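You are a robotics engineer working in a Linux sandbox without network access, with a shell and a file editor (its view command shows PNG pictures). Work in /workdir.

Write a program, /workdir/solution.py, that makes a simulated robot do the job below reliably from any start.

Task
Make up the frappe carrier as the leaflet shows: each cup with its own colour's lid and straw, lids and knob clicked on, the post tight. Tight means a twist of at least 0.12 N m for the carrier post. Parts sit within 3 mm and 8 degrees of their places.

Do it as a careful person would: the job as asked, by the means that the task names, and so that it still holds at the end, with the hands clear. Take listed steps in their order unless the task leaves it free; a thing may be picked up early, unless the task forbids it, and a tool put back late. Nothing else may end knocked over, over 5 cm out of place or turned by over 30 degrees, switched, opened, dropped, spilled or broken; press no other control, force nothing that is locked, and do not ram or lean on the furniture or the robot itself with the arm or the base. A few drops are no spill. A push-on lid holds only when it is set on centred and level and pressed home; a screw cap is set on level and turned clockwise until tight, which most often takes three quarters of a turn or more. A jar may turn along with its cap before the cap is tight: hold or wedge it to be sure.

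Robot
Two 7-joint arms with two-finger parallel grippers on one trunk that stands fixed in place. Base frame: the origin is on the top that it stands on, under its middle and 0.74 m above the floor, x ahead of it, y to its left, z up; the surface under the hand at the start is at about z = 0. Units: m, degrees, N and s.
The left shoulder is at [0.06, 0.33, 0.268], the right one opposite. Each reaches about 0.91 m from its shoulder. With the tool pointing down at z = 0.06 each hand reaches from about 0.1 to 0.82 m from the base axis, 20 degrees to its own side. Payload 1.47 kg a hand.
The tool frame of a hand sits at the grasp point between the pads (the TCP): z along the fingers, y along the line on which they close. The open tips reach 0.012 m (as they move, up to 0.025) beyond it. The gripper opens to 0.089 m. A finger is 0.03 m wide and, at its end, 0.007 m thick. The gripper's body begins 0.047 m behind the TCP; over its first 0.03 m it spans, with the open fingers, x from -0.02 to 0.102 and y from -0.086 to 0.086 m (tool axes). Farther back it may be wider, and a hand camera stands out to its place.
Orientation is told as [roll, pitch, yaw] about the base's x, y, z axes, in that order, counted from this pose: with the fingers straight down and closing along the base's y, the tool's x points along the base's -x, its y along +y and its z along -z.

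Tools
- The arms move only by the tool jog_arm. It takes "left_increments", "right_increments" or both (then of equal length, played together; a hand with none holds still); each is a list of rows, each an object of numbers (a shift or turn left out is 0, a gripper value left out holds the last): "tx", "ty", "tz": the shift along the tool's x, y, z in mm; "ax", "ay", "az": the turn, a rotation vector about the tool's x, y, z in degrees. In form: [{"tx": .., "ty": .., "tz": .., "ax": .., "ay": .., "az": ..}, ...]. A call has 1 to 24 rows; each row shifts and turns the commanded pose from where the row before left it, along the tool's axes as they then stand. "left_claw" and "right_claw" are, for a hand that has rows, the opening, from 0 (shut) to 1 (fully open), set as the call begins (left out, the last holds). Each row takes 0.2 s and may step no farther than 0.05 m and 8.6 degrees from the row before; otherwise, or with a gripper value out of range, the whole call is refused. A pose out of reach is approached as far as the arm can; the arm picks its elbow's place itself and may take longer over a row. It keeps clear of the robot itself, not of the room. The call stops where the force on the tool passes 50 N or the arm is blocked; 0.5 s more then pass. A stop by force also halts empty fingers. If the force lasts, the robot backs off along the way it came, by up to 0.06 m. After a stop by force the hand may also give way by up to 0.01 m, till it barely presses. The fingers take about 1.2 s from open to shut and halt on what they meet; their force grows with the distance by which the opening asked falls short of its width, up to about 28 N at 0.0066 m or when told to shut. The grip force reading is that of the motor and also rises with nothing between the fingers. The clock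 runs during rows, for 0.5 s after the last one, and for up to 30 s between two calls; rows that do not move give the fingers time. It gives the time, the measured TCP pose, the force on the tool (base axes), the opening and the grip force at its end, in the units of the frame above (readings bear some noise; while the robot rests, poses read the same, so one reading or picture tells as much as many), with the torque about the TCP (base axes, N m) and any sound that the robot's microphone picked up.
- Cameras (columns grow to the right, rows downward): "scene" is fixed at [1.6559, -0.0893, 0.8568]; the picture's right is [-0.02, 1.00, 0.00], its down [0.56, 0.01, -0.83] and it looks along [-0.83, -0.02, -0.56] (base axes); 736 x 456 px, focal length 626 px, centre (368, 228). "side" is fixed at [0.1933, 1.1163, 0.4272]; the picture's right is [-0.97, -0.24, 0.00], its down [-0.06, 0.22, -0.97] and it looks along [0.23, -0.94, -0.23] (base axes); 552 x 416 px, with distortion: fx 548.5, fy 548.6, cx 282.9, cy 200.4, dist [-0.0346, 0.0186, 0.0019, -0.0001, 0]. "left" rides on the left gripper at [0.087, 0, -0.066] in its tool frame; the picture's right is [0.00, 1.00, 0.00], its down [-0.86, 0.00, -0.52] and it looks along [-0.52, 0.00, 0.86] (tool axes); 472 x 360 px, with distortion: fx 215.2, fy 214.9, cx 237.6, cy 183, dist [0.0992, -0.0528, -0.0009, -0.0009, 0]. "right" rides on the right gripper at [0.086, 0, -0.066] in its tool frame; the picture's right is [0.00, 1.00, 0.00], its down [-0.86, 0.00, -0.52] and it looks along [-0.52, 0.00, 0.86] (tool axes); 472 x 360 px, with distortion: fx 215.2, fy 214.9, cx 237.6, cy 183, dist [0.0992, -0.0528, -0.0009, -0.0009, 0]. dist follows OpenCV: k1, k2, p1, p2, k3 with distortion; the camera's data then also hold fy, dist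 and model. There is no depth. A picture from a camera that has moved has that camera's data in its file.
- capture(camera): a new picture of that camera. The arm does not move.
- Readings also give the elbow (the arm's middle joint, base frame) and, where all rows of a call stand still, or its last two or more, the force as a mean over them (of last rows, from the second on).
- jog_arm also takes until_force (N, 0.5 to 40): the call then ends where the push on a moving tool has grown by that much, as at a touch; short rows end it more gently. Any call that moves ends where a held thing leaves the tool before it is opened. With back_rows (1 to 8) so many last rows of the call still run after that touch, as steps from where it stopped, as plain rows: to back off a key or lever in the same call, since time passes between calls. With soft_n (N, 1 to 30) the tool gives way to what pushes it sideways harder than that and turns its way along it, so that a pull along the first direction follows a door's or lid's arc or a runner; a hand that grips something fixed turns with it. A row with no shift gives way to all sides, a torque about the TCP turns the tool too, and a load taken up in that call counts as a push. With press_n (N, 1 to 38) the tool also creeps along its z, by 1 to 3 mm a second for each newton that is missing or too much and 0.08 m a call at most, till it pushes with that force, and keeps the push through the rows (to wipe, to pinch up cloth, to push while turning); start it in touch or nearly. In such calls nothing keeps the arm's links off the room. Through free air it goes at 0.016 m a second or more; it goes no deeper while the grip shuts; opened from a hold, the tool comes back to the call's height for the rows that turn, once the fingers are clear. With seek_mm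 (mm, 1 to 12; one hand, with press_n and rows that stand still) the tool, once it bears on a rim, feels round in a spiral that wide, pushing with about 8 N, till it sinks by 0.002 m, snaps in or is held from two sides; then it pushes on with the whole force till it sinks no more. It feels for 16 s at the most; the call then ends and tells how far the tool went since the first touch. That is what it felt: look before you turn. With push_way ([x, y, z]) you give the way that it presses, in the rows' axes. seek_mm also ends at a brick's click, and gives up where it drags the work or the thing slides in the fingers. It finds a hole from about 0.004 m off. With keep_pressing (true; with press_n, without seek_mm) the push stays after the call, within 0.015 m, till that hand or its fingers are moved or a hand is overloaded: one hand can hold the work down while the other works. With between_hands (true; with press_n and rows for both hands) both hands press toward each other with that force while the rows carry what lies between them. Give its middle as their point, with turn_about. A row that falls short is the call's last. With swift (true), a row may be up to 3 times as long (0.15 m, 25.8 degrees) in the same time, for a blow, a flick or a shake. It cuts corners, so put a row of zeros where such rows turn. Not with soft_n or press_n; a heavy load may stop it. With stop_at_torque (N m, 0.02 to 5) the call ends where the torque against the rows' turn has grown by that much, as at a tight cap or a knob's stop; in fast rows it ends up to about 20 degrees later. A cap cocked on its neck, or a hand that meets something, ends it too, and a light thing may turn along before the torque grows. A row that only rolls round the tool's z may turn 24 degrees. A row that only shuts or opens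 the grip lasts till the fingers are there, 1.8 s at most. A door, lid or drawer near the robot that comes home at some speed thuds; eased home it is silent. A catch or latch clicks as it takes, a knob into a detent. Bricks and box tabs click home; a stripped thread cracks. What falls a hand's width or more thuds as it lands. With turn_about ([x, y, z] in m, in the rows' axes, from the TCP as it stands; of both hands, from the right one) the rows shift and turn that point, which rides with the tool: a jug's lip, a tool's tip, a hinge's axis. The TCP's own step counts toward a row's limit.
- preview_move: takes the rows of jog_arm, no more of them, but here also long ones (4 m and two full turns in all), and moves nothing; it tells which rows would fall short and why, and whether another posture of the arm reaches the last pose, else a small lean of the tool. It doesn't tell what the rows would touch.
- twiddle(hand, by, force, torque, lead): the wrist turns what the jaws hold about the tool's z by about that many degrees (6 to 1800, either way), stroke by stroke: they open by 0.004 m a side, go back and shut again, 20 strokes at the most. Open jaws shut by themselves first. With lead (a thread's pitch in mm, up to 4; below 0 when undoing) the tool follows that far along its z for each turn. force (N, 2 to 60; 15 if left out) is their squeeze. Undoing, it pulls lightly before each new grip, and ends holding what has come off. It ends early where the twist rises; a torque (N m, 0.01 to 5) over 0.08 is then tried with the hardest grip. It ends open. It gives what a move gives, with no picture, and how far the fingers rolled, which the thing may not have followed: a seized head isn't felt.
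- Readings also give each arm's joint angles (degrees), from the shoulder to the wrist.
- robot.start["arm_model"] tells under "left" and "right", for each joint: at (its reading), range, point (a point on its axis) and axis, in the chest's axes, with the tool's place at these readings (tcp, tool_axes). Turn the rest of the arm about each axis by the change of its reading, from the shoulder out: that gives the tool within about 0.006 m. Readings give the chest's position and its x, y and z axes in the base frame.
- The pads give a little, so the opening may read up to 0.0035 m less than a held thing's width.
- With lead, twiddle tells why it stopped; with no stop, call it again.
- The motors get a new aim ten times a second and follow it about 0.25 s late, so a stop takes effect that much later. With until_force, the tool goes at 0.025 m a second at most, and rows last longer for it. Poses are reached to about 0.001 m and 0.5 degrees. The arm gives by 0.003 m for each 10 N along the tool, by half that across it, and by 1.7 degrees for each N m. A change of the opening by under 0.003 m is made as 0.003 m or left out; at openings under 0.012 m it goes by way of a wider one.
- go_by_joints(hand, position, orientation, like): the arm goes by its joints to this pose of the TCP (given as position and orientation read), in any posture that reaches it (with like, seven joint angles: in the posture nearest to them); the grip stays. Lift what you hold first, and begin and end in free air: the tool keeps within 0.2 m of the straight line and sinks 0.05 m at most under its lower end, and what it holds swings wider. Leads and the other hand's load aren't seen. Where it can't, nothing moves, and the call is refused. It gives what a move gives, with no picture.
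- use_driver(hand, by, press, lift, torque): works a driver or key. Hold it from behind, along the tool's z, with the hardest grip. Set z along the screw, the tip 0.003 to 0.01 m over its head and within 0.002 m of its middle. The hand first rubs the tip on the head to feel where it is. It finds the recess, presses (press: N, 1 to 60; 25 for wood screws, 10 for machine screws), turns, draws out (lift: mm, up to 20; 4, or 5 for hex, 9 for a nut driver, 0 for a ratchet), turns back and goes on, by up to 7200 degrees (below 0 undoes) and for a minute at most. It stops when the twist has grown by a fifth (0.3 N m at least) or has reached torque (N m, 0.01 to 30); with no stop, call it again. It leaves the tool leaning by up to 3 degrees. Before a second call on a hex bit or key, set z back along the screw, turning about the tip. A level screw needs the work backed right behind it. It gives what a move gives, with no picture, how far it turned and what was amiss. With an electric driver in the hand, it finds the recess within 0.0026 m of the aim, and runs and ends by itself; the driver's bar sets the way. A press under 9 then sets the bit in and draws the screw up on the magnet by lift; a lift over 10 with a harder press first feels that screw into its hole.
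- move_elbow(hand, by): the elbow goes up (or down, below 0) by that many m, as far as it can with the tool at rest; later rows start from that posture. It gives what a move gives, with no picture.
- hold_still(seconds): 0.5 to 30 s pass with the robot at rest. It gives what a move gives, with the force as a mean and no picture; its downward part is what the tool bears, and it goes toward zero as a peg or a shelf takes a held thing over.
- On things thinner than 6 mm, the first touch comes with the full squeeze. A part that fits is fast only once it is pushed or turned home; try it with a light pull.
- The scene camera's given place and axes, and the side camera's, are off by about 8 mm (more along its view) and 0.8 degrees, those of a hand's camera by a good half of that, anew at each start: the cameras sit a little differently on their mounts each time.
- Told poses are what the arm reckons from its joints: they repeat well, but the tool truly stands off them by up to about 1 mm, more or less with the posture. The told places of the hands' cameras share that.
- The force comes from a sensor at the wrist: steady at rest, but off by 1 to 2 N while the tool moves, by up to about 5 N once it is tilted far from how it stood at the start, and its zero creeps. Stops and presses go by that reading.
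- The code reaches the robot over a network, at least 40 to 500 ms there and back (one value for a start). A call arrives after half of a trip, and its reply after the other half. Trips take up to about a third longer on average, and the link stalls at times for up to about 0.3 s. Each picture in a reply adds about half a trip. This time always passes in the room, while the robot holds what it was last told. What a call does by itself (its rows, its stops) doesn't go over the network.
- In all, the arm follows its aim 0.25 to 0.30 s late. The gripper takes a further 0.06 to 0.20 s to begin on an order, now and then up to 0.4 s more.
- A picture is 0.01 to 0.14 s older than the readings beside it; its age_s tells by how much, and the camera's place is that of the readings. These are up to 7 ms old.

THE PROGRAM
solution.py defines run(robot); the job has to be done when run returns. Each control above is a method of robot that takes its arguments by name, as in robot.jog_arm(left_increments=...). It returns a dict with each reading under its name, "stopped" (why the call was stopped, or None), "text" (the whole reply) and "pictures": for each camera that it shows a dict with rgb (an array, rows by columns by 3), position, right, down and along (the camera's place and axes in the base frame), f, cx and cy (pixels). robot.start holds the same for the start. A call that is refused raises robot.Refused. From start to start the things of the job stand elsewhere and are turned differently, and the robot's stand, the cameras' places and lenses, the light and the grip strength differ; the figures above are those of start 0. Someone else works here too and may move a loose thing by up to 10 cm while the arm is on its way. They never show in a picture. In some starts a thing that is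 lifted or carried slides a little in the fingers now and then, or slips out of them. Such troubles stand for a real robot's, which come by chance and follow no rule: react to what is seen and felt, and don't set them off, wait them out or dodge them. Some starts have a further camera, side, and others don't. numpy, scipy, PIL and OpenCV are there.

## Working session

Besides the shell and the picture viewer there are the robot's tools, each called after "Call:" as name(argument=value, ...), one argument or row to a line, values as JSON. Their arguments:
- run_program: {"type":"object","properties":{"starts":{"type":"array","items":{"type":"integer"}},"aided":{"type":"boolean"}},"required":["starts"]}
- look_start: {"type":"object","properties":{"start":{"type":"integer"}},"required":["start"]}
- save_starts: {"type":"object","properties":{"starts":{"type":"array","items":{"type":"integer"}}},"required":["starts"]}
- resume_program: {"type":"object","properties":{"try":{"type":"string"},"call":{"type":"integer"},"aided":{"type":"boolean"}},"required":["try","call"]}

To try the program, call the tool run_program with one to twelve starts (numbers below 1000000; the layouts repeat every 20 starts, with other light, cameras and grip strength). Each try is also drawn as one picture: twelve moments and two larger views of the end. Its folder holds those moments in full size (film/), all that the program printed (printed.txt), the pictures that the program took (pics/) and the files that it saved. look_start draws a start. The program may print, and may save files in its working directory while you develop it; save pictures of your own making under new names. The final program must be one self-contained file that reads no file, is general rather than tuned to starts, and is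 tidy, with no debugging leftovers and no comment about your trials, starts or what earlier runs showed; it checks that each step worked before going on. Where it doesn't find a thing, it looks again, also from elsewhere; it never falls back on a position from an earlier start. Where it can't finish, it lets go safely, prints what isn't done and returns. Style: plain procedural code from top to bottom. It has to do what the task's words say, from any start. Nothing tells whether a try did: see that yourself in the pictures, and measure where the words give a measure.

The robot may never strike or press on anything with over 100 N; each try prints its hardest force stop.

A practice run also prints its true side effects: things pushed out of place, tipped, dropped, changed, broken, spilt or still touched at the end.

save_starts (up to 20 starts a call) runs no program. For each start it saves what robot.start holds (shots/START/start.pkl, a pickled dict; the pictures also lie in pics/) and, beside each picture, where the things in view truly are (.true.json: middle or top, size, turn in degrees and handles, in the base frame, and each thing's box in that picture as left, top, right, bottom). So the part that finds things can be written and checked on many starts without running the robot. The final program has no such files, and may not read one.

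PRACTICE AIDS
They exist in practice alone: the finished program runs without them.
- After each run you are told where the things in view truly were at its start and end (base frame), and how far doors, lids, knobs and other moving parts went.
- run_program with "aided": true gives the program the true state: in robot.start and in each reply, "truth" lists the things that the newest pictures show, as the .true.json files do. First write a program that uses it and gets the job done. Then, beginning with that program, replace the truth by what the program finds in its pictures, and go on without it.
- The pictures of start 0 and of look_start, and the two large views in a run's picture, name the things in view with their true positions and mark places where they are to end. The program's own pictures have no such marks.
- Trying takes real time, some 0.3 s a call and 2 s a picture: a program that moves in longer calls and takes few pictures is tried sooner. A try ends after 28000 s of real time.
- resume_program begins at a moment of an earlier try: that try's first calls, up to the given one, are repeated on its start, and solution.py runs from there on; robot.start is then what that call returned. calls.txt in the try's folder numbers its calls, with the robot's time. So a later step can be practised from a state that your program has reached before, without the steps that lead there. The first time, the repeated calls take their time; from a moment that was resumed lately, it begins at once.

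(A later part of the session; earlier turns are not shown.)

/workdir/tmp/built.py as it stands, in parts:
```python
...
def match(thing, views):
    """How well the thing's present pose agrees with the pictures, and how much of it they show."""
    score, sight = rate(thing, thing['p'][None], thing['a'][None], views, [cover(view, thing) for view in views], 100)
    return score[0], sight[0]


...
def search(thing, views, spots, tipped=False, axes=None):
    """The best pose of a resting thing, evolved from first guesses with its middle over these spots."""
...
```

View /workdir/tmp/a.png

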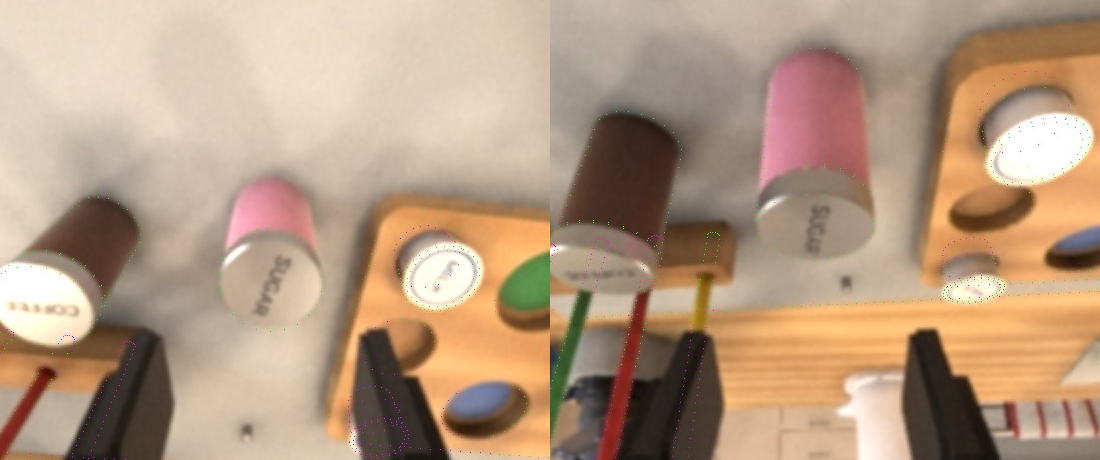

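```bash
cd /workdir && cat > tmp/h5.py <<'E'
import re,glob,collections,numpy as np,sys
D=collections.defaultdict(list)
for f in sorted(glob.glob(f'runs/{sys.argv[1]}_*/log.txt')):
    cur=None
    for l in open(f):
        m=re.match(r'\s*\d+\s+\S+\s+lower (.*)',l)
        if m: cur=[w for w in m[1].split() if w in('post','knob','pot','tin','cup','lid','straw')][0]; T=[]; n0=l.split()[0]
        elif cur and '= lower' in l:
            ok='True' in l; n=len(T)-ok
            D[cur].append(f"{n}{'' if ok else '!'}")
            if n>2 and len(sys.argv)>2:
                T=np.array(T); print(f[5:16],n0,cur,ok,' '.join('(%.1f %.1f|%.1f)'%tuple((t-T[-1])*1000) for t in T[:-1]))
            cur=None
        elif cur and "'until_force': 3}" in l: T.append(eval(re.search(r'\} (\[.*?\])',l)[1]))
for k,v in D.items(): print(k,' '.join(v))
E
python3 tmp/h5.py 012 v; grep -h "locate False" runs/012_start*/log.txt | sed 's/  */ /g' | awk '{print}' | cut -c1-130 | head -0; for s in 21 22 23 24 25 26 27 33; do grep -h "= measure_carrier" runs/012_start$s/log.txt | sed 's/.* c //' | awk 'NR==1{print} {l=$0} END{print l}' | tr '\n' ' '; echo; done
```

```text
012_start22 78 knob False (-2.5 -1.3|-1.7) (-3.4 -1.8|-1.1) (-1.9 -1.0|-1.8) (-2.3 -2.1|-3.9) (-2.5 -1.3|-1.5) (-5.1 -2.2|0.6) (-0.9 -0.8|-1.4) (-2.6 -3.1|-1.2) (-2.1 0.0|-0.6) (-4.8 -0.7|0.6) (-0.3 -2.1|-1.2) (-5.4 -3.5|0.5)
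012_start22 110 knob True (-0.9 0.9|8.8) (-1.9 0.7|9.4) (0.3 1.6|9.1) (-0.3 0.2|1.6)
012_start23 435 straw False (-3.7 -0.2|0.2) (-5.3 -0.3|0.1) (-2.9 0.4|0.1) (-3.0 -2.0|0.1) (-4.7 1.5|0.1) (-5.8 -1.1|0.1) (-1.2 0.4|0.3) (-5.3 -2.1|0.1) (-2.5 1.9|0.1) (-5.9 0.6|0.1) (-1.5 -1.7|0.1) (-7.6 -1.1|0.0)
012_start23 466 straw True (2.8 0.8|111.8) (2.3 0.6|111.8) (4.4 1.9|111.9) (3.5 0.6|111.8) (2.2 2.2|111.8) (1.1 0.5|111.6) (5.9 2.1|111.9) (2.2 -0.5|111.6) (4.6 2.8|111.8) (1.4 3.0|111.7) (4.7 0.2|111.9) (0.1 0.4|104.6)
012_start24 67 knob False (-2.4 2.8|-2.3) (-3.2 2.7|-3.3) (-1.9 2.0|-1.6) (-2.9 2.2|-2.4) (-1.8 2.9|-1.6) (-3.6 3.9|-1.9) (-1.3 1.3|-0.6) (-3.7 2.7|-3.1) (-0.1 2.4|-0.3) (-2.0 3.9|-1.4) (-2.2 1.3|-1.3) (-4.3 4.4|-1.2)
012_start25 616 straw False (-3.0 -0.8|0.0) (-4.8 -1.0|-0.3) (-1.7 -0.6|0.0) (-3.4 -2.3|-0.2) (-3.4 0.2|-0.2) (-5.8 -1.5|0.1) (-0.6 -0.4|0.0) (-4.1 -2.7|-0.2) (-2.1 0.8|0.1) (-5.3 0.4|-0.1) (-1.2 -1.9|0.1) (-6.5 -2.0|-0.4)
012_start25 647 straw True (4.1 2.3|112.7) (2.3 1.6|112.7) (4.6 2.4|112.9) (4.4 0.7|112.8) (3.3 3.4|112.7) (1.0 1.1|112.6) (5.8 2.2|112.7) (3.1 0.4|112.8) (4.3 3.5|112.7) (2.1 3.4|111.8) (5.4 0.5|112.1) (-0.2 0.7|105.6)
012_start26 63 knob False (-3.3 -0.7|-3.0) (-4.7 -0.4|-1.8) (-2.5 -0.2|-2.1) (-3.2 -1.4|-2.5) (-3.6 0.5|-1.6) (-5.6 -0.3|-1.1) (-1.6 -0.6|-1.7) (-4.4 -1.6|-1.7) (-2.8 0.7|-1.6) (-4.7 0.7|-1.1) (-2.4 -1.1|-2.2) (-6.8 -1.0|0.0)
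012_start26 93 knob False (-2.3 0.6|-1.7) (-4.7 0.2|-0.7) (-1.7 0.3|-2.0) (-3.0 -1.1|-1.9) (-2.9 1.4|-1.1) (-5.9 0.3|0.4) (-0.9 0.2|-0.8) (-3.8 -1.4|-0.8) (-2.0 1.6|-0.6) (-4.2 1.7|-0.6) (-1.7 -1.4|-1.2) (-6.5 0.5|0.4)
012_start26 125 knob True (0.0 0.9|8.1) (-0.8 1.3|9.2) (0.4 0.6|8.2) (-0.3 0.1|2.4)
012_start26 174 pot True (-0.4 -1.3|8.2) (-0.7 -2.6|9.0) (0.8 -0.9|8.1) (0.3 -2.9|9.5) (-0.2 0.3|2.4)
012_start26 219 pot True (-0.8 -0.8|7.9) (-1.5 -3.7|10.0) (-0.2 0.2|0.4)
012_start26 406 cup True (1.0 -0.2|9.2) (3.0 -0.2|11.6) (0.4 -0.1|3.1)
012_start27 131 knob True (1.1 -0.1|4.6) (0.0 -0.6|4.2) (1.4 0.3|5.3) (1.7 -0.6|5.0) (0.0 -0.1|0.6)
012_start27 532 straw True (3.7 0.1|111.7) (2.3 -0.5|111.5) (4.8 0.6|112.0) (3.6 -0.8|111.8) (3.4 1.0|111.6) (1.0 -0.4|111.8) (6.1 1.1|112.1) (1.9 -1.7|111.8) (4.9 1.6|111.7) (1.6 1.1|111.7) (5.4 -0.5|111.9) (-0.5 -1.4|104.3)
012_start33 274 tin False (-2.4 -3.9|-0.1) (-2.5 -3.5|-0.1) (-1.9 -2.2|0.0) (-0.6 -4.1|0.0) (-4.0 -2.6|0.0) (-3.6 -6.0|-0.5) (0.3 -0.4|0.0) (-1.4 -6.1|-0.2) (-2.8 -0.9|0.1) (-4.7 -4.2|-0.6) (0.0 -3.0|0.1) (-4.5 -6.6|-1.9)
012_start33 304 tin True (2.4 2.6|12.1) (1.1 2.1|10.6) (2.6 4.9|12.2) (4.0 2.5|12.2) (0.9 3.6|11.3) (0.7 1.8|10.3) (4.3 5.0|12.2) (2.7 1.3|12.0) (2.5 6.0|12.4) (-0.2 2.1|9.9) (4.5 4.4|12.2) (0.4 0.5|4.7)
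012_start33 696 straw True (2.7 0.0|112.6) (1.6 0.5|112.0) (3.9 0.7|112.0) (3.2 -0.7|112.0) (2.9 2.1|112.1) (0.3 0.8|111.8) (5.2 1.0|112.0) (2.0 -1.0|112.0) (4.2 2.4|112.1) (0.6 1.4|112.0) (4.8 -0.3|112.2) (-0.6 -0.4|105.7)
post 1 1 1 1 1 1 1 1
knob 13! 4 1 13! 1 1 13! 13! 4 5 1
pot 1 1 1 1 1 1 1 1 1 1 1 1 1 1 1 1 1 5 3 1 1 1 1 1 1 1 1 1
tin 1 1 1 1 1 1 1 1 1 1 1 1 13! 12 1
cup 1 1 1 2 1 1 1 1 1 2 1 1 1 1 1 1 1 1 3 1 1 1 1 1 1 1 1
lid 1 1 1 1 1 1 1 1 1 1 1 1 1 1 1 1 1 1 1 1 1 1 1 1
straw 1 13! 12 1 1 1 2 1 1 1 13! 12 1 1 1 1 1 2 12 1 2 1 12 1 1
[ 0.4484 -0.1072] 137.02  [ 0.4483 -0.1071] 137.05  
[ 0.5051 -0.1027] 135.06  [ 0.5039 -0.1017] 134.90  
[ 0.4708 -0.1377] 135.33  [ 0.4714 -0.1372] 135.60  
[ 0.4708 -0.1385] 135.13  [ 0.4705 -0.138 ] 134.50  
[ 0.4689 -0.1381] 135.29  [ 0.4681 -0.1393] 134.89  
[ 0.5065 -0.1036] 135.11  [ 0.5057 -0.1044] 134.47  
[ 0.5063 -0.1018] 135.02  [ 0.5059 -0.1015] 135.21  
[ 0.5052 -0.1027] 134.92  [ 0.5061 -0.1032] 135.23  
```

```bash
cd /workdir; ls; ls src; wc -l src/*.py; cat src/a_*.py
```

```text
L
__pycache__
base0.py
dev.py
ed.py
fake.py
geo.py
geo2.py
mk.py
pics
runs
shots
solution.py
src
start0
t1.py
tmp
tools.py
wrap.py
a_kit.py
b_see.py
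c_arm.py
d_look.py
e_job.py
  214 src/a_kit.py
  349 src/b_see.py
  267 src/c_arm.py
  252 src/d_look.py
  407 src/e_job.py
 1489 total
"""Makes up the frappe carrier: post, knob, milk pots, tins, cups, lids and straws, in the leaflet's order.

Every part is a known solid of revolution. It is found by matching its outline and colour in the
hand camera's pictures, and it is looked at again before it is gripped, before it is put in, and after.
Lengths are in metres and in the base frame unless a comment says otherwise.
"""
import functools

import cv2
import numpy as np
from scipy.spatial.transform import Rotation

UP = np.array([0.0, 0.0, 1.0])
COLOURS = ('red', 'yellow', 'green', 'blue')

# Ranges of hue, saturation and brightness; the mat counts as neutral and of brightness 1.
PAINTS = {
    'red': ((-6, 10), (0.4, 1.1), (0.15, 4)),
    'yellow': ((43, 58), (0.5, 1.1), (0.15, 4)),
    'green': ((85, 150), (0.2, 1.1), (0.15, 4)),
    'blue': ((205, 245), (0.22, 1.1), (0.15, 4)),
    'pink': ((-28, -8), (0.2, 0.45), (0.5, 1.4)),
    'brown': ((11, 25), (0.17, 0.6), (0.2, 0.9)),
    'wood': ((27, 37), (0.28, 0.58), (0.6, 2)),
    'white': ((-90, 330), (-1, 0.18), (1.1, 4)),
    'ink': ((-90, 330), (0.28, 1.1), (0.1, 4)),
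    'grey': ((-90, 330), (-1, 0.28), (0.5, 4)),
}

# Corners of each part's profile: radius, height, how plain that ring is when it is no silhouette,
# and the paint of the face that begins there ('own' is the part's colour).
PROFILES = {
    'post': [(0, 0, 0, 'own'), (0.01, 0, 0.5, 'own'), (0.01, 0.15, 1, 'own'), (0.004, 0.15, 0.3, None),
             (0.004, 0.162, 0.3, None), (0, 0.162, 0, None)],
    'knob': [(0, 0, 0, 'own'), (0.0105, 0, 0.5, 'own'), (0.0105, 0.014, 0, None), (0.018, 0.018, 0.2, 'own'),
             (0.018, 0.028, 0.2, None), (0.013, 0.033, 0.5, 'own'), (0, 0.033, 0, None)],
    'pot': [(0, 0, 0, 'own'), (0.014, 0, 0.5, 'own'), (0.0163, 0.027, 0, None), (0.0173, 0.028, 1, None),
            (0.0151, 0.028, 0.5, 'white'), (0, 0.028, 0, None)],
    'tin': [(0, 0, 0, 'own'), (0.0185, 0, 0.5, 'own'), (0.0185, 0.057, 0, None), (0.0194, 0.057, 1, None),
            (0.019, 0.068, 0.7, 'grey'), (0, 0.068, 0, None)],
    'cup': [(0, 0, 0, 'own'), (0.023, 0, 0.5, 'own'), (0.0273, 0.1, 0, None), (0.0253, 0.1, 1, 'own'),
            (0, 0.1, 0, None)],
    'lid': [(0, 0, 0, 'own'), (0.03, 0, 0.3, None), (0.03, 0.009, 0.3, 'own'), (0.0125, 0.009, 0.3, 'own'),
            (0.0125, 0.023, 0.4, None), (0.0064, 0.023, 1, None), (0, 0.023, 0, None)],
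    'straw': [(0, 0, 0, None), (0.0036, 0, 0.5, 'own'), (0.0036, 0.15, 0.3, None), (0.0028, 0.15, 0.6, None),
              (0, 0.15, 0, None)],
}
SHAPES = {kind: np.array([row[:2] for row in rows], float) for kind, rows in PROFILES.items()}

# The carrier's own x points to its blue and green end, its y to the red and blue side.
CUP_WELLS = {'red': (-0.046, 0.044), 'yellow': (-0.046, -0.044), 'green': (0.046, -0.044), 'blue': (0.046, 0.044)}
TIN_WELLS = {'brown': (-0.112, 0.0), 'pink': (0.112, 0.0)}
POT_WELLS = [(-0.112, -0.056), (-0.112, 0.056), (0.112, -0.056), (0.112, 0.056)]
WELLS = [(xy, radius) for group, radius in ((CUP_WELLS.values(), 0.0253), (TIN_WELLS.values(), 0.02), (POT_WELLS, 0.0157))
         for xy in group]
WELL_FLOOR = 0.016
FLOOR = 0.002  # Thickness of the floor of a cup, and of the rack.
LID_OVERLAP = 0.0065
# Half length, half width and the height of the top of the flat things.
SLABS = {'mat': (0.44, 0.16, 0.008), 'carrier': (0.14, 0.0825, 0.0275), 'rack': (0.073, 0.012, 0.04)}
# The leaflet: half width, length up its slope, the slope's angle and the height of its foot.
LEAFLET = (0.21, 0.297, np.radians(60), 0.01)

# Where a part may be gripped: the height on its axis, its width there, and how deep that point lies between the pads.
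GRIPS = {
    'post': [(0.128, 0.02, 0.016), (0.128, 0.02, 0.007)],
    'knob': [(0.023, 0.036, 0.010), (0.023, 0.036, 0.006)],
    'pot': [(0.0265, 0.035, 0.009), (0.0265, 0.035, 0.006)],
    'tin': [(0.061, 0.039, 0.014), (0.061, 0.039, 0.008)],
    'cup': [(0.092, 0.055, 0.012), (0.078, 0.054, 0.012)],
    'lid': [(0.018, 0.025, 0.007), (0.019, 0.025, 0.005)],
    'straw': [(0.138, 0.008, 0.008), (0.138, 0.008, 0.0025)],
}
# How far the tool may lean from a part's axis while it puts the part in its place (degrees).
LEANS = {'post': 62, 'knob': 12, 'pot': 47, 'tin': 47, 'cup': 47, 'lid': 12, 'straw': 92}
# Where a part that meets the rim of its seat is tried next: ahead and aside, in millimetres.
PECKS = [(0, 0), (1.2, 0), (-1.2, 0), (0, 1.2), (0, -1.2), (2.4, 0), (-2.4, 0),
         (1.5, 1.5), (-1.5, -1.5), (1.5, -1.5), (-1.5, 1.5), (3.6, 0), (-3.6, 0)]
# The hand behind the fingers, as boxes in tool axes: palm, body, plug, camera, its stalk, wrist.
HAND = [[(-0.02, -0.052, -0.077), (0.02, 0.052, -0.047)], [(-0.0375, -0.052, -0.15), (0.0375, 0.052, -0.077)],
        [(-0.057, -0.035, -0.118), (-0.0375, 0.035, -0.076)], [(0.07, -0.024, -0.1), (0.113, 0.024, -0.053)],
        [(0.0375, -0.015, -0.155), (0.09, 0.015, -0.085)], [(-0.042, -0.042, -0.22), (0.042, 0.042, -0.15)]]
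# The robot's own mast, its foot and its padding: x, y, radius, top.
STAND = [(0.0, 0.0, 0.025, 0.9), (0.0, 0.0, 0.06, 0.1), (-0.055, 0.13, 0.075, 0.04), (-0.07, 0.12, 0.06, 0.075)]
FULL_GAP = 0.089
OTHER = {'left': 'right', 'right': 'left'}
TROUBLES = (RuntimeError, ValueError)

# What is known so far. A thing is a dict: p is the middle of its foot and a its axis
# (for a flat thing, its own x); p is None while it is not known where it is.
things = {}
state = {}
random = np.random.default_rng(0)


# ---------------------------------------------------------------- geometry

def unit(v):
    return v / np.maximum(np.linalg.norm(v, axis=-1, keepdims=True), 1e-9)


def turned(vector):
    """The rotation matrices of rotation vectors."""
    vector = np.asarray(vector, float)
    return Rotation.from_rotvec(vector.reshape(-1, 3)).as_matrix().reshape(vector.shape[:-1] + (3, 3))


def level(angle):
    """Level unit vectors with these headings."""
    angle = np.asarray(angle, float)
    return np.stack([np.cos(angle), np.sin(angle), 0 * angle], -1)


def frame(flat):
    return np.stack([flat['a'], np.cross(UP, flat['a']), UP], 1)


def on_carrier(x, y, z):
    return things['carrier']['p'] + frame(things['carrier']) @ [x, y, z]


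def size(thing):
    """Greatest radius and height of a part."""
    return SHAPES[thing['kind']].max(0)


def middle(thing):
    return thing['p'] + thing['a'] * size(thing)[1] / 2


def tilt(axis):
    return np.degrees(np.arccos(np.clip(axis[..., 2], -1, 1)))


def parts():
    """The parts whose place is known."""
    return [t for t in things.values() if t['kind'] in SHAPES and t['p'] is not None]


def inside(name, xy):
    """How far points lie inside the outline of a flat thing."""
    slab = things[name]
    local = np.abs((xy[..., :2] - slab['p'][:2]) @ frame(slab)[:2, :2])
    return np.minimum(SLABS[name][0] - local[..., 0], SLABS[name][1] - local[..., 1])


def ground(xy):
    """The height of what a thing would rest on at these points."""
    height = np.zeros(xy.shape[:-1])
    if things['mat']['p'] is not None:
        height[inside('mat', xy) > 0] = SLABS['mat'][2]
    over = inside('carrier', xy) > 0
    in_well = [np.linalg.norm(xy[over][:, :2] - on_carrier(*well, 0)[:2], axis=1) < radius + 0.001 for well, radius in WELLS]
    height[over] = np.where(np.any(in_well, 0), WELL_FLOOR, SLABS['carrier'][2])
    return height


def rings(shape, axis, count=12):
    """Points round the corners of a profile, from the part's foot; each ring begins at its lowest point."""
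    low = unit(np.cross(axis, np.cross(axis, UP + [1e-6, 0, 0])))
    angle = np.arange(count)[:, None] * 2 * np.pi / count
    spokes = np.cos(angle) * low[..., None, :] + np.sin(angle) * np.cross(axis, low)[..., None, :]
    return shape[:, 0, None, None] * spokes[..., None, :, :] + shape[:, 1, None, None] * axis[..., None, None, :]


def rest(thing, xy, axes):
    """The foot points of a thing that rests on the ground with these axes and its middle over these points."""
    if thing['kind'] not in SHAPES:
        return np.column_stack([xy, np.zeros(len(xy))])
    foot = xy - axes[:, :2] * size(thing)[1] / 2
    shape = SHAPES[thing['kind']][1:-1]
    rim = rings(shape, axes, 4).reshape(len(xy), -1, 3)
    racked = (thing['kind'] == 'straw') * (axes[:, 2] > 0.98)
    return np.column_stack([foot, (ground(foot[:, None] + rim[..., :2]) - rim[..., 2]).max(1) + FLOOR * racked])


@functools.lru_cache(None)
def piece_rims(kind):
    """Radius and height of both rims of each of the short pieces that make up a part."""
    shape, rims = SHAPES[kind][1:-1], []
    for low, high in zip(shape, shape[1:]):
        cuts = np.linspace(low, high, int(np.ceil((high[1] - low[1]) / 0.02)) + 1)
        rims += [rim for pair in zip(cuts, cuts[1:]) for rim in pair]
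    return np.array(rims)


def slices(thing):
    """A part as a stack of short pieces, each given by 24 points on its two rims."""
    return thing['p'] + rings(piece_rims(thing['kind']), thing['a']).reshape(-1, 24, 3)


def slab_corners(name):
    signs = np.array([[1, 1, 1], [1, -1, 1], [-1, -1, 1], [-1, 1, 1]])
    return things[name]['p'] + (signs * SLABS[name]) @ frame(things[name]).T


def on_leaflet(across, up):
    """Points of the leaflet's face in its own frame."""
    across, up = np.broadcast_arrays(across, up)
    return np.stack([across, up * np.cos(LEAFLET[2]), LEAFLET[3] + up * np.sin(LEAFLET[2])], -1)


def finger_reach(gap):
    """How far the finger tips reach beyond the TCP at this opening."""
    return np.sqrt(0.055 ** 2 - (gap / 2 - 0.009) ** 2) - 0.03


def finger_boxes(gap):
    """Both fingers as boxes in tool axes: tips, middles, knuckles."""
    end, y = finger_reach(gap), gap / 2
    boxes = [[(-0.015, y, end - 0.018), (0.015, y + 0.008, end)],
             [(-0.015, y, end - 0.042), (0.015, y + 0.017, end - 0.018)],
             [(-0.015, y, -0.077), (0.015, y + 0.042, end - 0.042)]]
    return np.array([np.array(box) * [1, side, 1] for box in boxes for side in (1, -1)])
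```

```bash
cd /workdir; cat src/b_*.py
```

```text
# ---------------------------------------------------------------- pictures

def make_view(hand, picture, tool, gap):
    """An undistorted picture with its field of edge directions and the pose that it was taken from."""
    lens = np.array([[picture['f'], 0, picture['cx']], [0, picture.get('fy', picture['f']), picture['cy']], [0, 0, 1]])
    rows, columns = picture['rgb'].shape[:2]
    u, v = cv2.initUndistortRectifyMap(lens, np.array(picture.get('dist', np.zeros(5)), float), None, lens,
                                       (columns, rows), cv2.CV_32FC1)
    image = cv2.remap(picture['rgb'].astype(np.float32), u, v, cv2.INTER_CUBIC, borderMode=cv2.BORDER_REPLICATE)
    image = cv2.GaussianBlur(image, (0, 0), 0.7)
    du, dv = cv2.Sobel(image, -1, 1, 0) / 8, cv2.Sobel(image, -1, 0, 1) / 8
    uu, vv, uv = (du * du).sum(2), (dv * dv).sum(2), (du * dv).sum(2)
    edges = cv2.GaussianBlur(np.stack([uu - vv, 2 * uv], 2) / (uu + vv + 40)[..., None], (0, 0), 0.7)
    return dict(hand=hand, image=image, edges=edges, tool=tool, gap=gap, load=[], lens=lens,
                valid=(u > 2) & (v > 2) & (u < columns - 3) & (v < rows - 3), eye=np.array(picture['position'], float),
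                axes=np.stack([picture['right'], picture['down'], picture['along']], 1))


def camera(view):
    """The camera's place and axes, corrected for how it sits on its mount."""
    mount = state['mount'][view['hand']]
    return view['eye'] + view['axes'] @ mount[:3], view['axes'] @ turned(mount[3:])


def project(view, points, tangents=None):
    """Pixels of points; with tangents, also the unit normals of the curves there."""
    eye, axes = (part.astype(np.float32) for part in camera(view))
    local = (np.asarray(points, np.float32) - eye) @ axes
    flat = local[..., :2] / np.maximum(local[..., 2:], 0.005)
    pixels = flat * np.diag(view['lens'])[:2].astype(np.float32) + view['lens'][:2, 2].astype(np.float32)
    if tangents is None:
        return pixels
    along = tangents @ axes
    along = along[..., :2] - flat * along[..., 2:]
    return pixels, unit(np.stack([along[..., 1], -along[..., 0]], -1))


def sample(image, pixels, outside=0):
    return cv2.remap(image, np.ascontiguousarray(pixels, np.float32), None, cv2.INTER_LINEAR, borderValue=outside)


def fill(image, pixels, value):
    hull = cv2.convexHull(np.clip(np.round(pixels), -8000, 8000).astype(np.int32))
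    cv2.fillConvexPoly(image, hull, float(value))


def cover(view, thing):
    """For each pixel, the height below which this thing is hidden by the others or by the fingers."""
    pieces = [piece for other in parts() if other is not thing and not other.get('held') for piece in slices(other)]
    pieces += [slab_corners(name) for name in ('carrier', 'rack') if things[name]['p'] is not None and name != thing['kind']]
    pieces.sort(key=lambda piece: piece[:, 2].mean())
    heights = np.full(view['valid'].shape, -0.1, np.float32)
    for piece in pieces:
        fill(heights, project(view, piece), piece[:, 2].mean() - 0.002)
    for piece in view['load'] if not thing.get('held') else []:
        fill(heights, project(view, piece), 9)
    if thing.get('held') and thing['kind'] == 'straw':  # It doesn't show against its own lid.
        for other in parts():
            if other is not thing and other['colour'] == thing['colour']:
                fill(heights, project(view, slices(other).reshape(-1, 3)), 9)
    for low, high in finger_boxes(view['gap']) if view['tool'] else []:
        corners = np.stack(np.meshgrid(*zip(low, high)), -1).reshape(-1, 3)
        if thing.get('held'):  # The pads' faces lie behind it.
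            corners[:, 1] += np.sign(corners[:, 1]) * (0.002 + 0.15 * view['gap'] * (corners[:, 0] < 0))
        fill(heights, project(view, view['tool'][0] + corners @ view['tool'][1].T), 9)
    heights[~view['valid']] = 9
    return cv2.dilate(heights, np.ones((5, 5), np.uint8))


# ---------------------------------------------------------------- models of what the camera sees

@functools.lru_cache(None)
def solid_model(kind, count):
    """About count points on the rings and sides of a part, then a few on its faces for their paint.

    Columns: radius, height, angle, side (for points of a silhouette line), weight, and the normals of two faces.
    """
    shape, rows, paints = SHAPES[kind], [], []
    steps = np.diff(shape, axis=0)
    normals = unit(np.column_stack([steps[:, 1], -steps[:, 0]]))
    lengths = np.minimum(steps[:, 1], 14 * shape[:, 0].max())
    spacing = (2 * np.pi * shape[:, 0].sum() + 2 * lengths.sum()) / count
    for k in range(1, len(shape) - 1):
        n = max(2, round(2 * np.pi * shape[k, 0] / spacing))
        rows += [[*shape[k], (i + 0.5) * 2 * np.pi / n, 0, PROFILES[kind][k][2], *normals[k - 1], *normals[k]] for i in range(n)]
    for k in np.flatnonzero(steps[:, 1] > 0.003):
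        n = max(1, round(lengths[k] / spacing))
        rows += [[*(shape[k] + steps[k] * (i + 0.5) / n), 0, side, 1, *normals[k], *normals[k]] for i in range(n) for side in (1, -1)]
    for k, row in enumerate(PROFILES[kind]):
        spots = [(0.35, 0.3), (0.5, -0.3), (0.65, 0), (0.8, 0)] if k < len(steps) and steps[k, 1] else [(0.45, 0.8), (0.45, 2.9), (0.45, 5)]
        for share, angle in (spots if row[3] else []):
            rows.append([*(shape[k] + steps[k] * share), angle, 0, 1, *normals[k], *normals[k]])
            paints.append(row[3])
    return np.array(rows, np.float32), np.array(paints)


@functools.lru_cache(None)
def flat_model(kind, count):
    """Points and tangents on the edges of a flat thing in its own frame, then points for its paints."""
    if kind == 'leaflet':
        lines = [[(-0.2, s), (0.2, s)] for s in (0.0, 0.095, 0.182, 0.267, 0.297)]
        lines += [[(u, 0.095 if abs(u) == 0.1 else 0), (u, 0.267)] for u in (-0.21, -0.1, 0, 0.1, 0.21)]
        lines = [on_leaflet(*np.transpose(line)) for line in lines]
        spots = [(on_leaflet(u, 0.045), 'grey') for u in (-0.18, -0.025, 0.02, 0.18)]
        spots += [(on_leaflet(u, s), 'grey') for u, s in ((-0.18, 0.15), (-0.08, 0.24), (0.02, 0.22), (0.08, 0.22), (0.17, 0.28))]
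        spots += [(on_leaflet(u, s), 'ink') for u, s in ((-0.15, 0.215), (-0.05, 0.12), (-0.108, 0.04), (0.07, 0.045), (0.13, 0.045))]
        spots += [((u, -0.015, 0), 'wood') for u in (-0.18, -0.06, 0.06, 0.18)]
    else:
        x, y, z = SLABS[kind]
        lines = [[(x - 0.015, y, z), (0.015 - x, y, z)], [(-x, y - 0.015, z), (-x, 0.015 - y, z)]]
        lines = [np.array(line) * [sign, sign, 1] for line in lines for sign in (1, -1)]
        spots = [((u, v, z), 'grey') for u in (-0.42, -0.2, 0.2, 0.42) for v in (-0.14, 0.14)]
    wells = WELLS if kind == 'carrier' else []
    if kind == 'carrier':
        spots = [((u, v, z), 'wood') for u in (-0.083, 0, 0.083) for v in (-0.07, 0.07)]
        spots += [((u + d, v, WELL_FLOOR + 0.002), colour) for colour, (u, v) in CUP_WELLS.items() for d in (-0.006, 0.006)]
    spacing = (sum(np.linalg.norm(b - a) for a, b in lines) + sum(2 * np.pi * radius for _, radius in wells)) / count
    rows = []
    for a, b in lines:
        n = max(1, round(np.linalg.norm(b - a) / spacing))
        rows += [[*(a + (b - a) * (i + 0.5) / n), *unit(b - a)] for i in range(n)]
    for (u, v), radius in wells:
        n = max(2, round(2 * np.pi * radius / spacing))
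        rows += [[*([u, v, z] + radius * spoke), *np.cross(spoke, UP)] for spoke in level(np.arange(n) * 2 * np.pi / n)]
    rows += [[*spot, 1, 0, 0] for spot, _ in spots]
    return np.array(rows, np.float32), np.array([paint for _, paint in spots])


def outline(kind, p, a, eye, count):
    """Model points, tangents and weights (0 where unseen) for many poses, and the paints of the last points."""
    p, a = p.astype(np.float32), a.astype(np.float32)
    if kind not in SHAPES:
        rows, paints = flat_model(kind, count)
        axes = np.stack([a, np.cross(UP, a), np.broadcast_to(UP, a.shape)], 1).astype(np.float32)
        return p[:, None] + rows[:, :3] @ axes, rows[:, 3:] @ axes, np.ones((len(p), len(rows)), np.float32), paints
    rows, paints = solid_model(kind, count)
    r, z, angle, side, plain, r1, z1, r2, z2 = rows.T
    sight = eye.astype(np.float32) - p
    high = np.sum(sight * a, 1, keepdims=True)
    toward = sight - high * a
    far = np.linalg.norm(toward, axis=1, keepdims=True) + 1e-6
    axes = np.stack([toward / far, np.cross(a, toward / far), a], 1)
    graze = (r - z1 * (high - z) / np.maximum(r1, 1e-6)) / far
    cos = np.where(side != 0, np.clip(graze, -1, 1), np.cos(angle))
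    sin = np.where(side != 0, side * np.sqrt(1 - cos * cos), np.sin(angle))
    facing, next_facing = (nr * (far * cos - r) + nz * (high - z) for nr, nz in ((r1, z1), (r2, z2)))
    first, second = facing > 0, next_facing > 0
    weight = np.where(side != 0, np.abs(graze) < 1, np.where(first & second, plain, first | second))
    weight[:, -len(paints):] *= np.clip(2.5 * facing[:, -len(paints):] / np.hypot(far, high) - 0.25, 0, 1)
    for radius, height in SHAPES[kind][1:-1].astype(np.float32):
        share = (height - z) / (high - z + 1e-7)
        beside = (r * cos * (1 - share) + share * far) ** 2 + (r * sin * (1 - share)) ** 2
        weight = weight * ~((share > 1e-4) & (share < 1) & (beside < (radius - 2e-4) ** 2))
    points = np.stack([r * cos, r * sin, z + 0 * cos], 2)
    tangents = np.where(side[:, None] != 0, np.stack([-z1 * cos, -z1 * sin, r1 + 0 * cos], 2), np.stack([-sin, cos, 0 * cos], 2))
    return p[:, None] + points @ axes, tangents @ axes, weight.astype(np.float32), paints


def has_paint(view, pixels, name, shade=1):
    """From 0 to 1, how well the colours at these pixels agree with a paint; shade is how much darker they may be."""
    colours = (sample(view['image'], pixels) + 8) / (state['white'][view['hand']] + 8)
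    values = cv2.cvtColor(colours.astype(np.float32), cv2.COLOR_RGB2HSV)
    values[..., 0] = (values[..., 0] + 60) % 360 - 60
    low, high = np.transpose(PAINTS[name])
    return np.clip(1 + np.minimum(values - low * (1, 1, shade), high - values) / (5, 0.08, 0.15 * shade), 0, 1).prod(-1)


def rate(thing, p, a, views, covers, count):
    """How well poses of a thing agree with the pictures (up to 1), and how many pictures' worth of it is in sight."""
    edge, sight, paint = np.zeros(len(p)), np.zeros(len(p)), {}
    for view, hidden in zip(views, covers):
        pixels = project(view, p)
        margin = 100 if thing['kind'] in SHAPES else 2000
        near = np.flatnonzero(np.all((pixels > -margin) & (pixels < np.add(hidden.shape[::-1], margin)), 1))
        for chunk in np.array_split(near, len(near) * count // 100000 + 1) if len(near) else []:
            points, tangents, weight, paints = outline(thing['kind'], p[chunk], a[chunk], camera(view)[0], count)
            pixels, normals = project(view, points, tangents)
            shown = weight * (sample(hidden, pixels, 9) < points[..., 2])
            n = points.shape[1] - len(paints)
            field, u, v = sample(view['edges'], pixels[:, :n]), normals[:, :n, 0], normals[:, :n, 1]
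            share = shown[:, :n] / (weight[:, :n].sum(1, keepdims=True) + 1e-6)
            edge[chunk] += np.sum(share * (field[..., 0] * (u * u - v * v) + field[..., 1] * 2 * u * v), 1)
            sight[chunk] += share.sum(1)
            shade = 0.45 if np.linalg.norm(p[chunk] - view['eye'], axis=1).mean() < 0.21 else 1
            for name in set(paints):
                columns = n + np.flatnonzero(paints == name)
                colour = thing['colour'] if name == 'own' else name
                unsure = colour not in COLOURS and (thing.get('held') or thing.get('placed'))  # It mirrors what is round it.
                agrees = 1 if unsure else has_paint(view, pixels[:, columns], colour, shade)
                totals = paint.setdefault(name, np.zeros((2, len(p))))
                totals[:, chunk] += np.sum(shown[:, columns] * agrees, 1), shown[:, columns].sum(1)
    doubt = sum(np.log(0.05 + 0.95 * good / (every + 1e-6)) * every / (every + 0.5) for good, every in paint.values())
    judged = sum(every / (every + 0.5) for _, every in paint.values())
    return np.exp((doubt - 0.02) / (judged + 0.03)) * (0.25 + 0.75 * edge / (sight + 0.02)), sight


def match(thing, views):
    """How well the thing's present pose agrees with the pictures, and how much of it they show."""
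    score, sight = rate(thing, thing['p'][None], thing['a'][None], views, [cover(view, thing) for view in views], 100)
    return score[0], sight[0]


def crowded(thing, p, a):
    """Which poses would put a part where another one is."""
    clash = np.zeros(len(p), bool)
    if thing['kind'] in SHAPES:
        centre = p + a * size(thing)[1] / 2
        for other in parts():
            if other is not thing and not other.get('held'):
                along = (centre - other['p']) @ other['a']
                beside = np.linalg.norm(centre - other['p'] - along[:, None] * other['a'], axis=1)
                clash |= (beside < size(other)[0] + 0.5 * size(thing)[0]) & (along > -0.003) & (along < size(other)[1] + 0.003)
    return clash


def coloured_spots(thing, views, covers, spots, heights):
    """The spots over which the part's colour shows at one of these heights."""
    points = np.concatenate([np.column_stack([spots, np.full(len(spots), height)]) for height in heights])
    points = np.resize(points, (len(points) // 1000 + 1, 1000, 3))
    good, every = 0, 0
    for view, hidden in zip(views, covers):
        pixels = project(view, points)
        shown = sample(hidden, pixels, 9) < points[..., 2]
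        good, every = good + shown * has_paint(view, pixels, thing['colour']), every + shown
    share = (good / (every + 0.5)).ravel()[:len(spots) * len(heights)].reshape(-1, len(spots)).max(0)
    return spots[share >= 0.4 * share.max()]


def search(thing, views, spots, tipped=False, axes=None):
    """The best pose of a resting thing, evolved from first guesses with its middle over these spots."""
    covers, solid = [cover(view, thing) for view in views], thing['kind'] in SHAPES

    def any_axes(n):
        if not solid:
            return level(random.uniform(0, 2 * np.pi, n))
        lean = np.radians(random.choice([0, 20, 20, 40, 55, 70, 85, 85, 85, 90, 140, 180], n) * tipped)[:, None]
        return np.cos(lean) * UP + np.sin(lean) * level(random.uniform(0, 2 * np.pi, n))

    if solid:
        spots = coloured_spots(thing, views, covers, spots, (0.012, 0.03, 0.055) if tipped else (0.008 + size(thing)[1] * 0.6,))
        spots = np.tile(spots, (np.clip(8000 // len(spots), 1, 200) if tipped else 1, 1))
    free = [1, 1, 0] if not solid else [tipped] * 3
    xy, axes = spots, any_axes(len(spots)) if axes is None else np.broadcast_to(axes, (len(spots), 3))
    stages = [(150, 1.0), (60, 0.8), (30, 0.6), (12, 0.4), (6, 0.25), (3, 0.15), (1, 0)] if any(free) else [(30, 0.6), (6, 0.3), (1, 0)]
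    for stage, (keep, spread) in enumerate(stages):
        p = np.concatenate([rest(thing, xy[i:i + 5000], axes[i:i + 5000]) for i in range(0, len(xy), 5000)])
        scores, sight = rate(thing, p, axes, views, covers, (70 if stage else 30) * (1 if solid else 2))
        scores *= ~crowded(thing, p, axes) * np.where(axes[:, 2] < -0.2, 0.85, 1)
        order = np.argsort(-scores * sight / (sight + 0.3))[:5000]
        if keep == 1:
            return scores[order[0]], p[order[0]], axes[order[0]]
        cells = np.round(np.column_stack([xy[order] / 0.01, axes[order] * 2]) / spread)
        best = order[np.sort(np.unique(cells, axis=0, return_index=True)[1])[:keep]]
        brood = max(12, 400 // keep)
        noise = random.normal(size=(len(best) * brood, 5)) * spread * random.uniform(0.2, 1.5, (len(best) * brood, 1))
        noise[::brood] = 0
        xy = np.repeat(xy[best], brood, 0) + noise[:, :2] * (0.005 if solid else 0.012)
        axes = unit(np.repeat(axes[best], brood, 0) + noise[:, 2:] * free * (0.2 if solid else 0.08))
        if tipped and spread > 0.5:
            axes[1::3] = any_axes(len(axes[1::3]))


def edge_offsets(thing, view, hidden, reach):
    """How far the picture's edges lie from the outline (pixels), their weights, and how a shift of each point changes that."""
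    eye, axes = camera(view)
    points, tangents, weight, paints = outline(thing['kind'], thing['p'][None], thing['a'][None], eye, 200 if thing['kind'] in SHAPES else 400)
    points, tangents, weight = (values[0, :-len(paints)] for values in (points, tangents, weight))
    pixels, normals = project(view, points, tangents)
    steps = np.arange(-reach - 1, reach + 1.01, 0.5)
    strip = sample(view['image'], pixels[:, None] + steps[:, None] * normals[:, None])
    change, steps = strip[:, 2:] - strip[:, :-2], steps[2:-2]
    # The carrier's top is brighter and redder than its wells, its sides and the mat.
    strength = np.maximum(0, change @ [0.9, 0.3, -0.2]) if thing['kind'] == 'carrier' else np.linalg.norm(change, axis=2)
    before, here, after = strength[:, :-2], strength[:, 1:-1], strength[:, 2:]
    peaks = here * (here >= before) * (here >= after)
    best = np.arange(len(points)), np.argmax(np.sqrt(peaks) * np.exp(-0.8 * (steps / reach) ** 2), 1)
    offsets = steps[best[1]] + 0.25 * (before - after)[best] / np.minimum((before - 2 * here + after)[best], -1e-6)
    weight = weight * (sample(hidden, pixels[None], 9)[0] < points[:, 2]) * np.clip((peaks[best] - 3) / 9, 0, 1)
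    local = (points - eye) @ axes
    depth = np.maximum(local[:, 2:], 0.005)
    slope = np.column_stack([normals, -np.sum(normals * local[:, :2] / depth, 1)]) * view['lens'][0, 0] / depth
    return points, offsets * (weight > 0), weight, slope @ axes.T


def fit(thing, views, play, reaches=(3, 2, 1.5, 1.5), axes=np.eye(3), pivot=None, mount=False):
    """Pulls the thing's outline onto the edges in the pictures; with mount, the camera's seat is fitted too.

    play is how far the thing may be off: along the axes, then round them (radians) about the pivot.
    A part may also look a little thicker or thinner than it is.
    """
    pivot = thing['p'] if pivot is None else pivot
    stiffness = 1 / np.r_[play, 3e-4 if thing['kind'] in SHAPES else 1e-6, [0.008] * 3 + [0.01] * 3 if mount else []] ** 2
    moved = np.r_[np.zeros(7), state['mount'][views[0]['hand']] if mount else []]
    for reach in reaches:
        rows, offsets, weights = [], [], []
        for view in views:
            points, offset, weight, slope = edge_offsets(thing, view, cover(view, thing), reach)
            eye, seat = camera(view)
            outward = unit(np.cross(np.cross(thing['a'], points - thing['p']), thing['a']))
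            columns = [slope @ axes, np.cross(points - pivot, slope) @ axes, np.sum(slope * outward, 1, keepdims=True)]
            rows.append(np.hstack(columns + ([-slope @ seat, -np.cross(points - eye, slope) @ seat] if mount else [])))
            offsets.append(offset)
            weights.append(weight)
        rows, offsets, weights = np.vstack(rows), np.concatenate(offsets), np.concatenate(weights)
        step, moved[6] = np.zeros(len(moved)), 0
        for width in (reach, reach / 2, reach / 3, reach / 3):
            weighted = rows.T * 0.5 * weights / (1 + ((offsets - rows @ step) / width) ** 2)
            step = np.linalg.solve(weighted @ rows + np.diag(stiffness), weighted @ offsets - stiffness * moved)
        moved += step
        turn = turned(axes @ step[3:6])
        thing['p'], thing['a'] = pivot + axes @ step[:3] + turn @ (thing['p'] - pivot), turn @ thing['a']
        pivot = pivot + axes @ step[:3]
        if mount:
            state['mount'][views[0]['hand']] = moved[7:].copy()


def spots_round(centre, radius, step):
    grid = np.mgrid[-radius:radius:step, -radius:radius:step].reshape(2, -1).T
    return centre[:2] + grid[np.linalg.norm(grid, axis=1) <= radius]


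def list_things():
    things.clear()
    names = [(kind, kind, 'grey') for kind in ('carrier', 'mat', 'leaflet', 'rack')]
    names += [(f'{colour} {kind}', kind, colour) for kind in ('cup', 'lid', 'straw') for colour in COLOURS]
    names += [('sugar tin', 'tin', 'pink'), ('coffee tin', 'tin', 'brown'), ('knob', 'knob', 'brown'), ('post', 'post', 'grey')]
    names += [(f'milk pot {n}', 'pot', 'grey') for n in range(1, 5)]
    for name, kind, colour in names:
        things[name] = dict(name=name, kind=kind, colour=colour, p=None, a=UP)


def balance(views):
    """Takes the bare mat in these pictures of one camera as its neutral colour."""
    mat = things['mat']
    points = mat['p'] + random.uniform([-1, -1, 1], [1, 1, 1], (1, 800, 3)) * SLABS['mat'] @ frame(mat).T
    colours = [sample(view['image'], project(view, points))[sample(cover(view, mat), project(view, points), 9) < 0] for view in views]
    state['white'][views[0]['hand']] = np.median(np.concatenate(colours), 0)


def find(thing, views, spots, sure=0.66):
    """The score and the best pose of a part over these spots; standing is tried first, and preferred."""
    best = search(thing, views, spots)
    for wanted, where in ((sure, spots_round(best[1], 0.016, 0.004)), (0.5, spots[::2])):
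        if best[0] < wanted:
            other = search(thing, views, where, True)
            best = other if other[0] > best[0] + 0.03 and tilt(other[2]) > 6 else best
    return best
```

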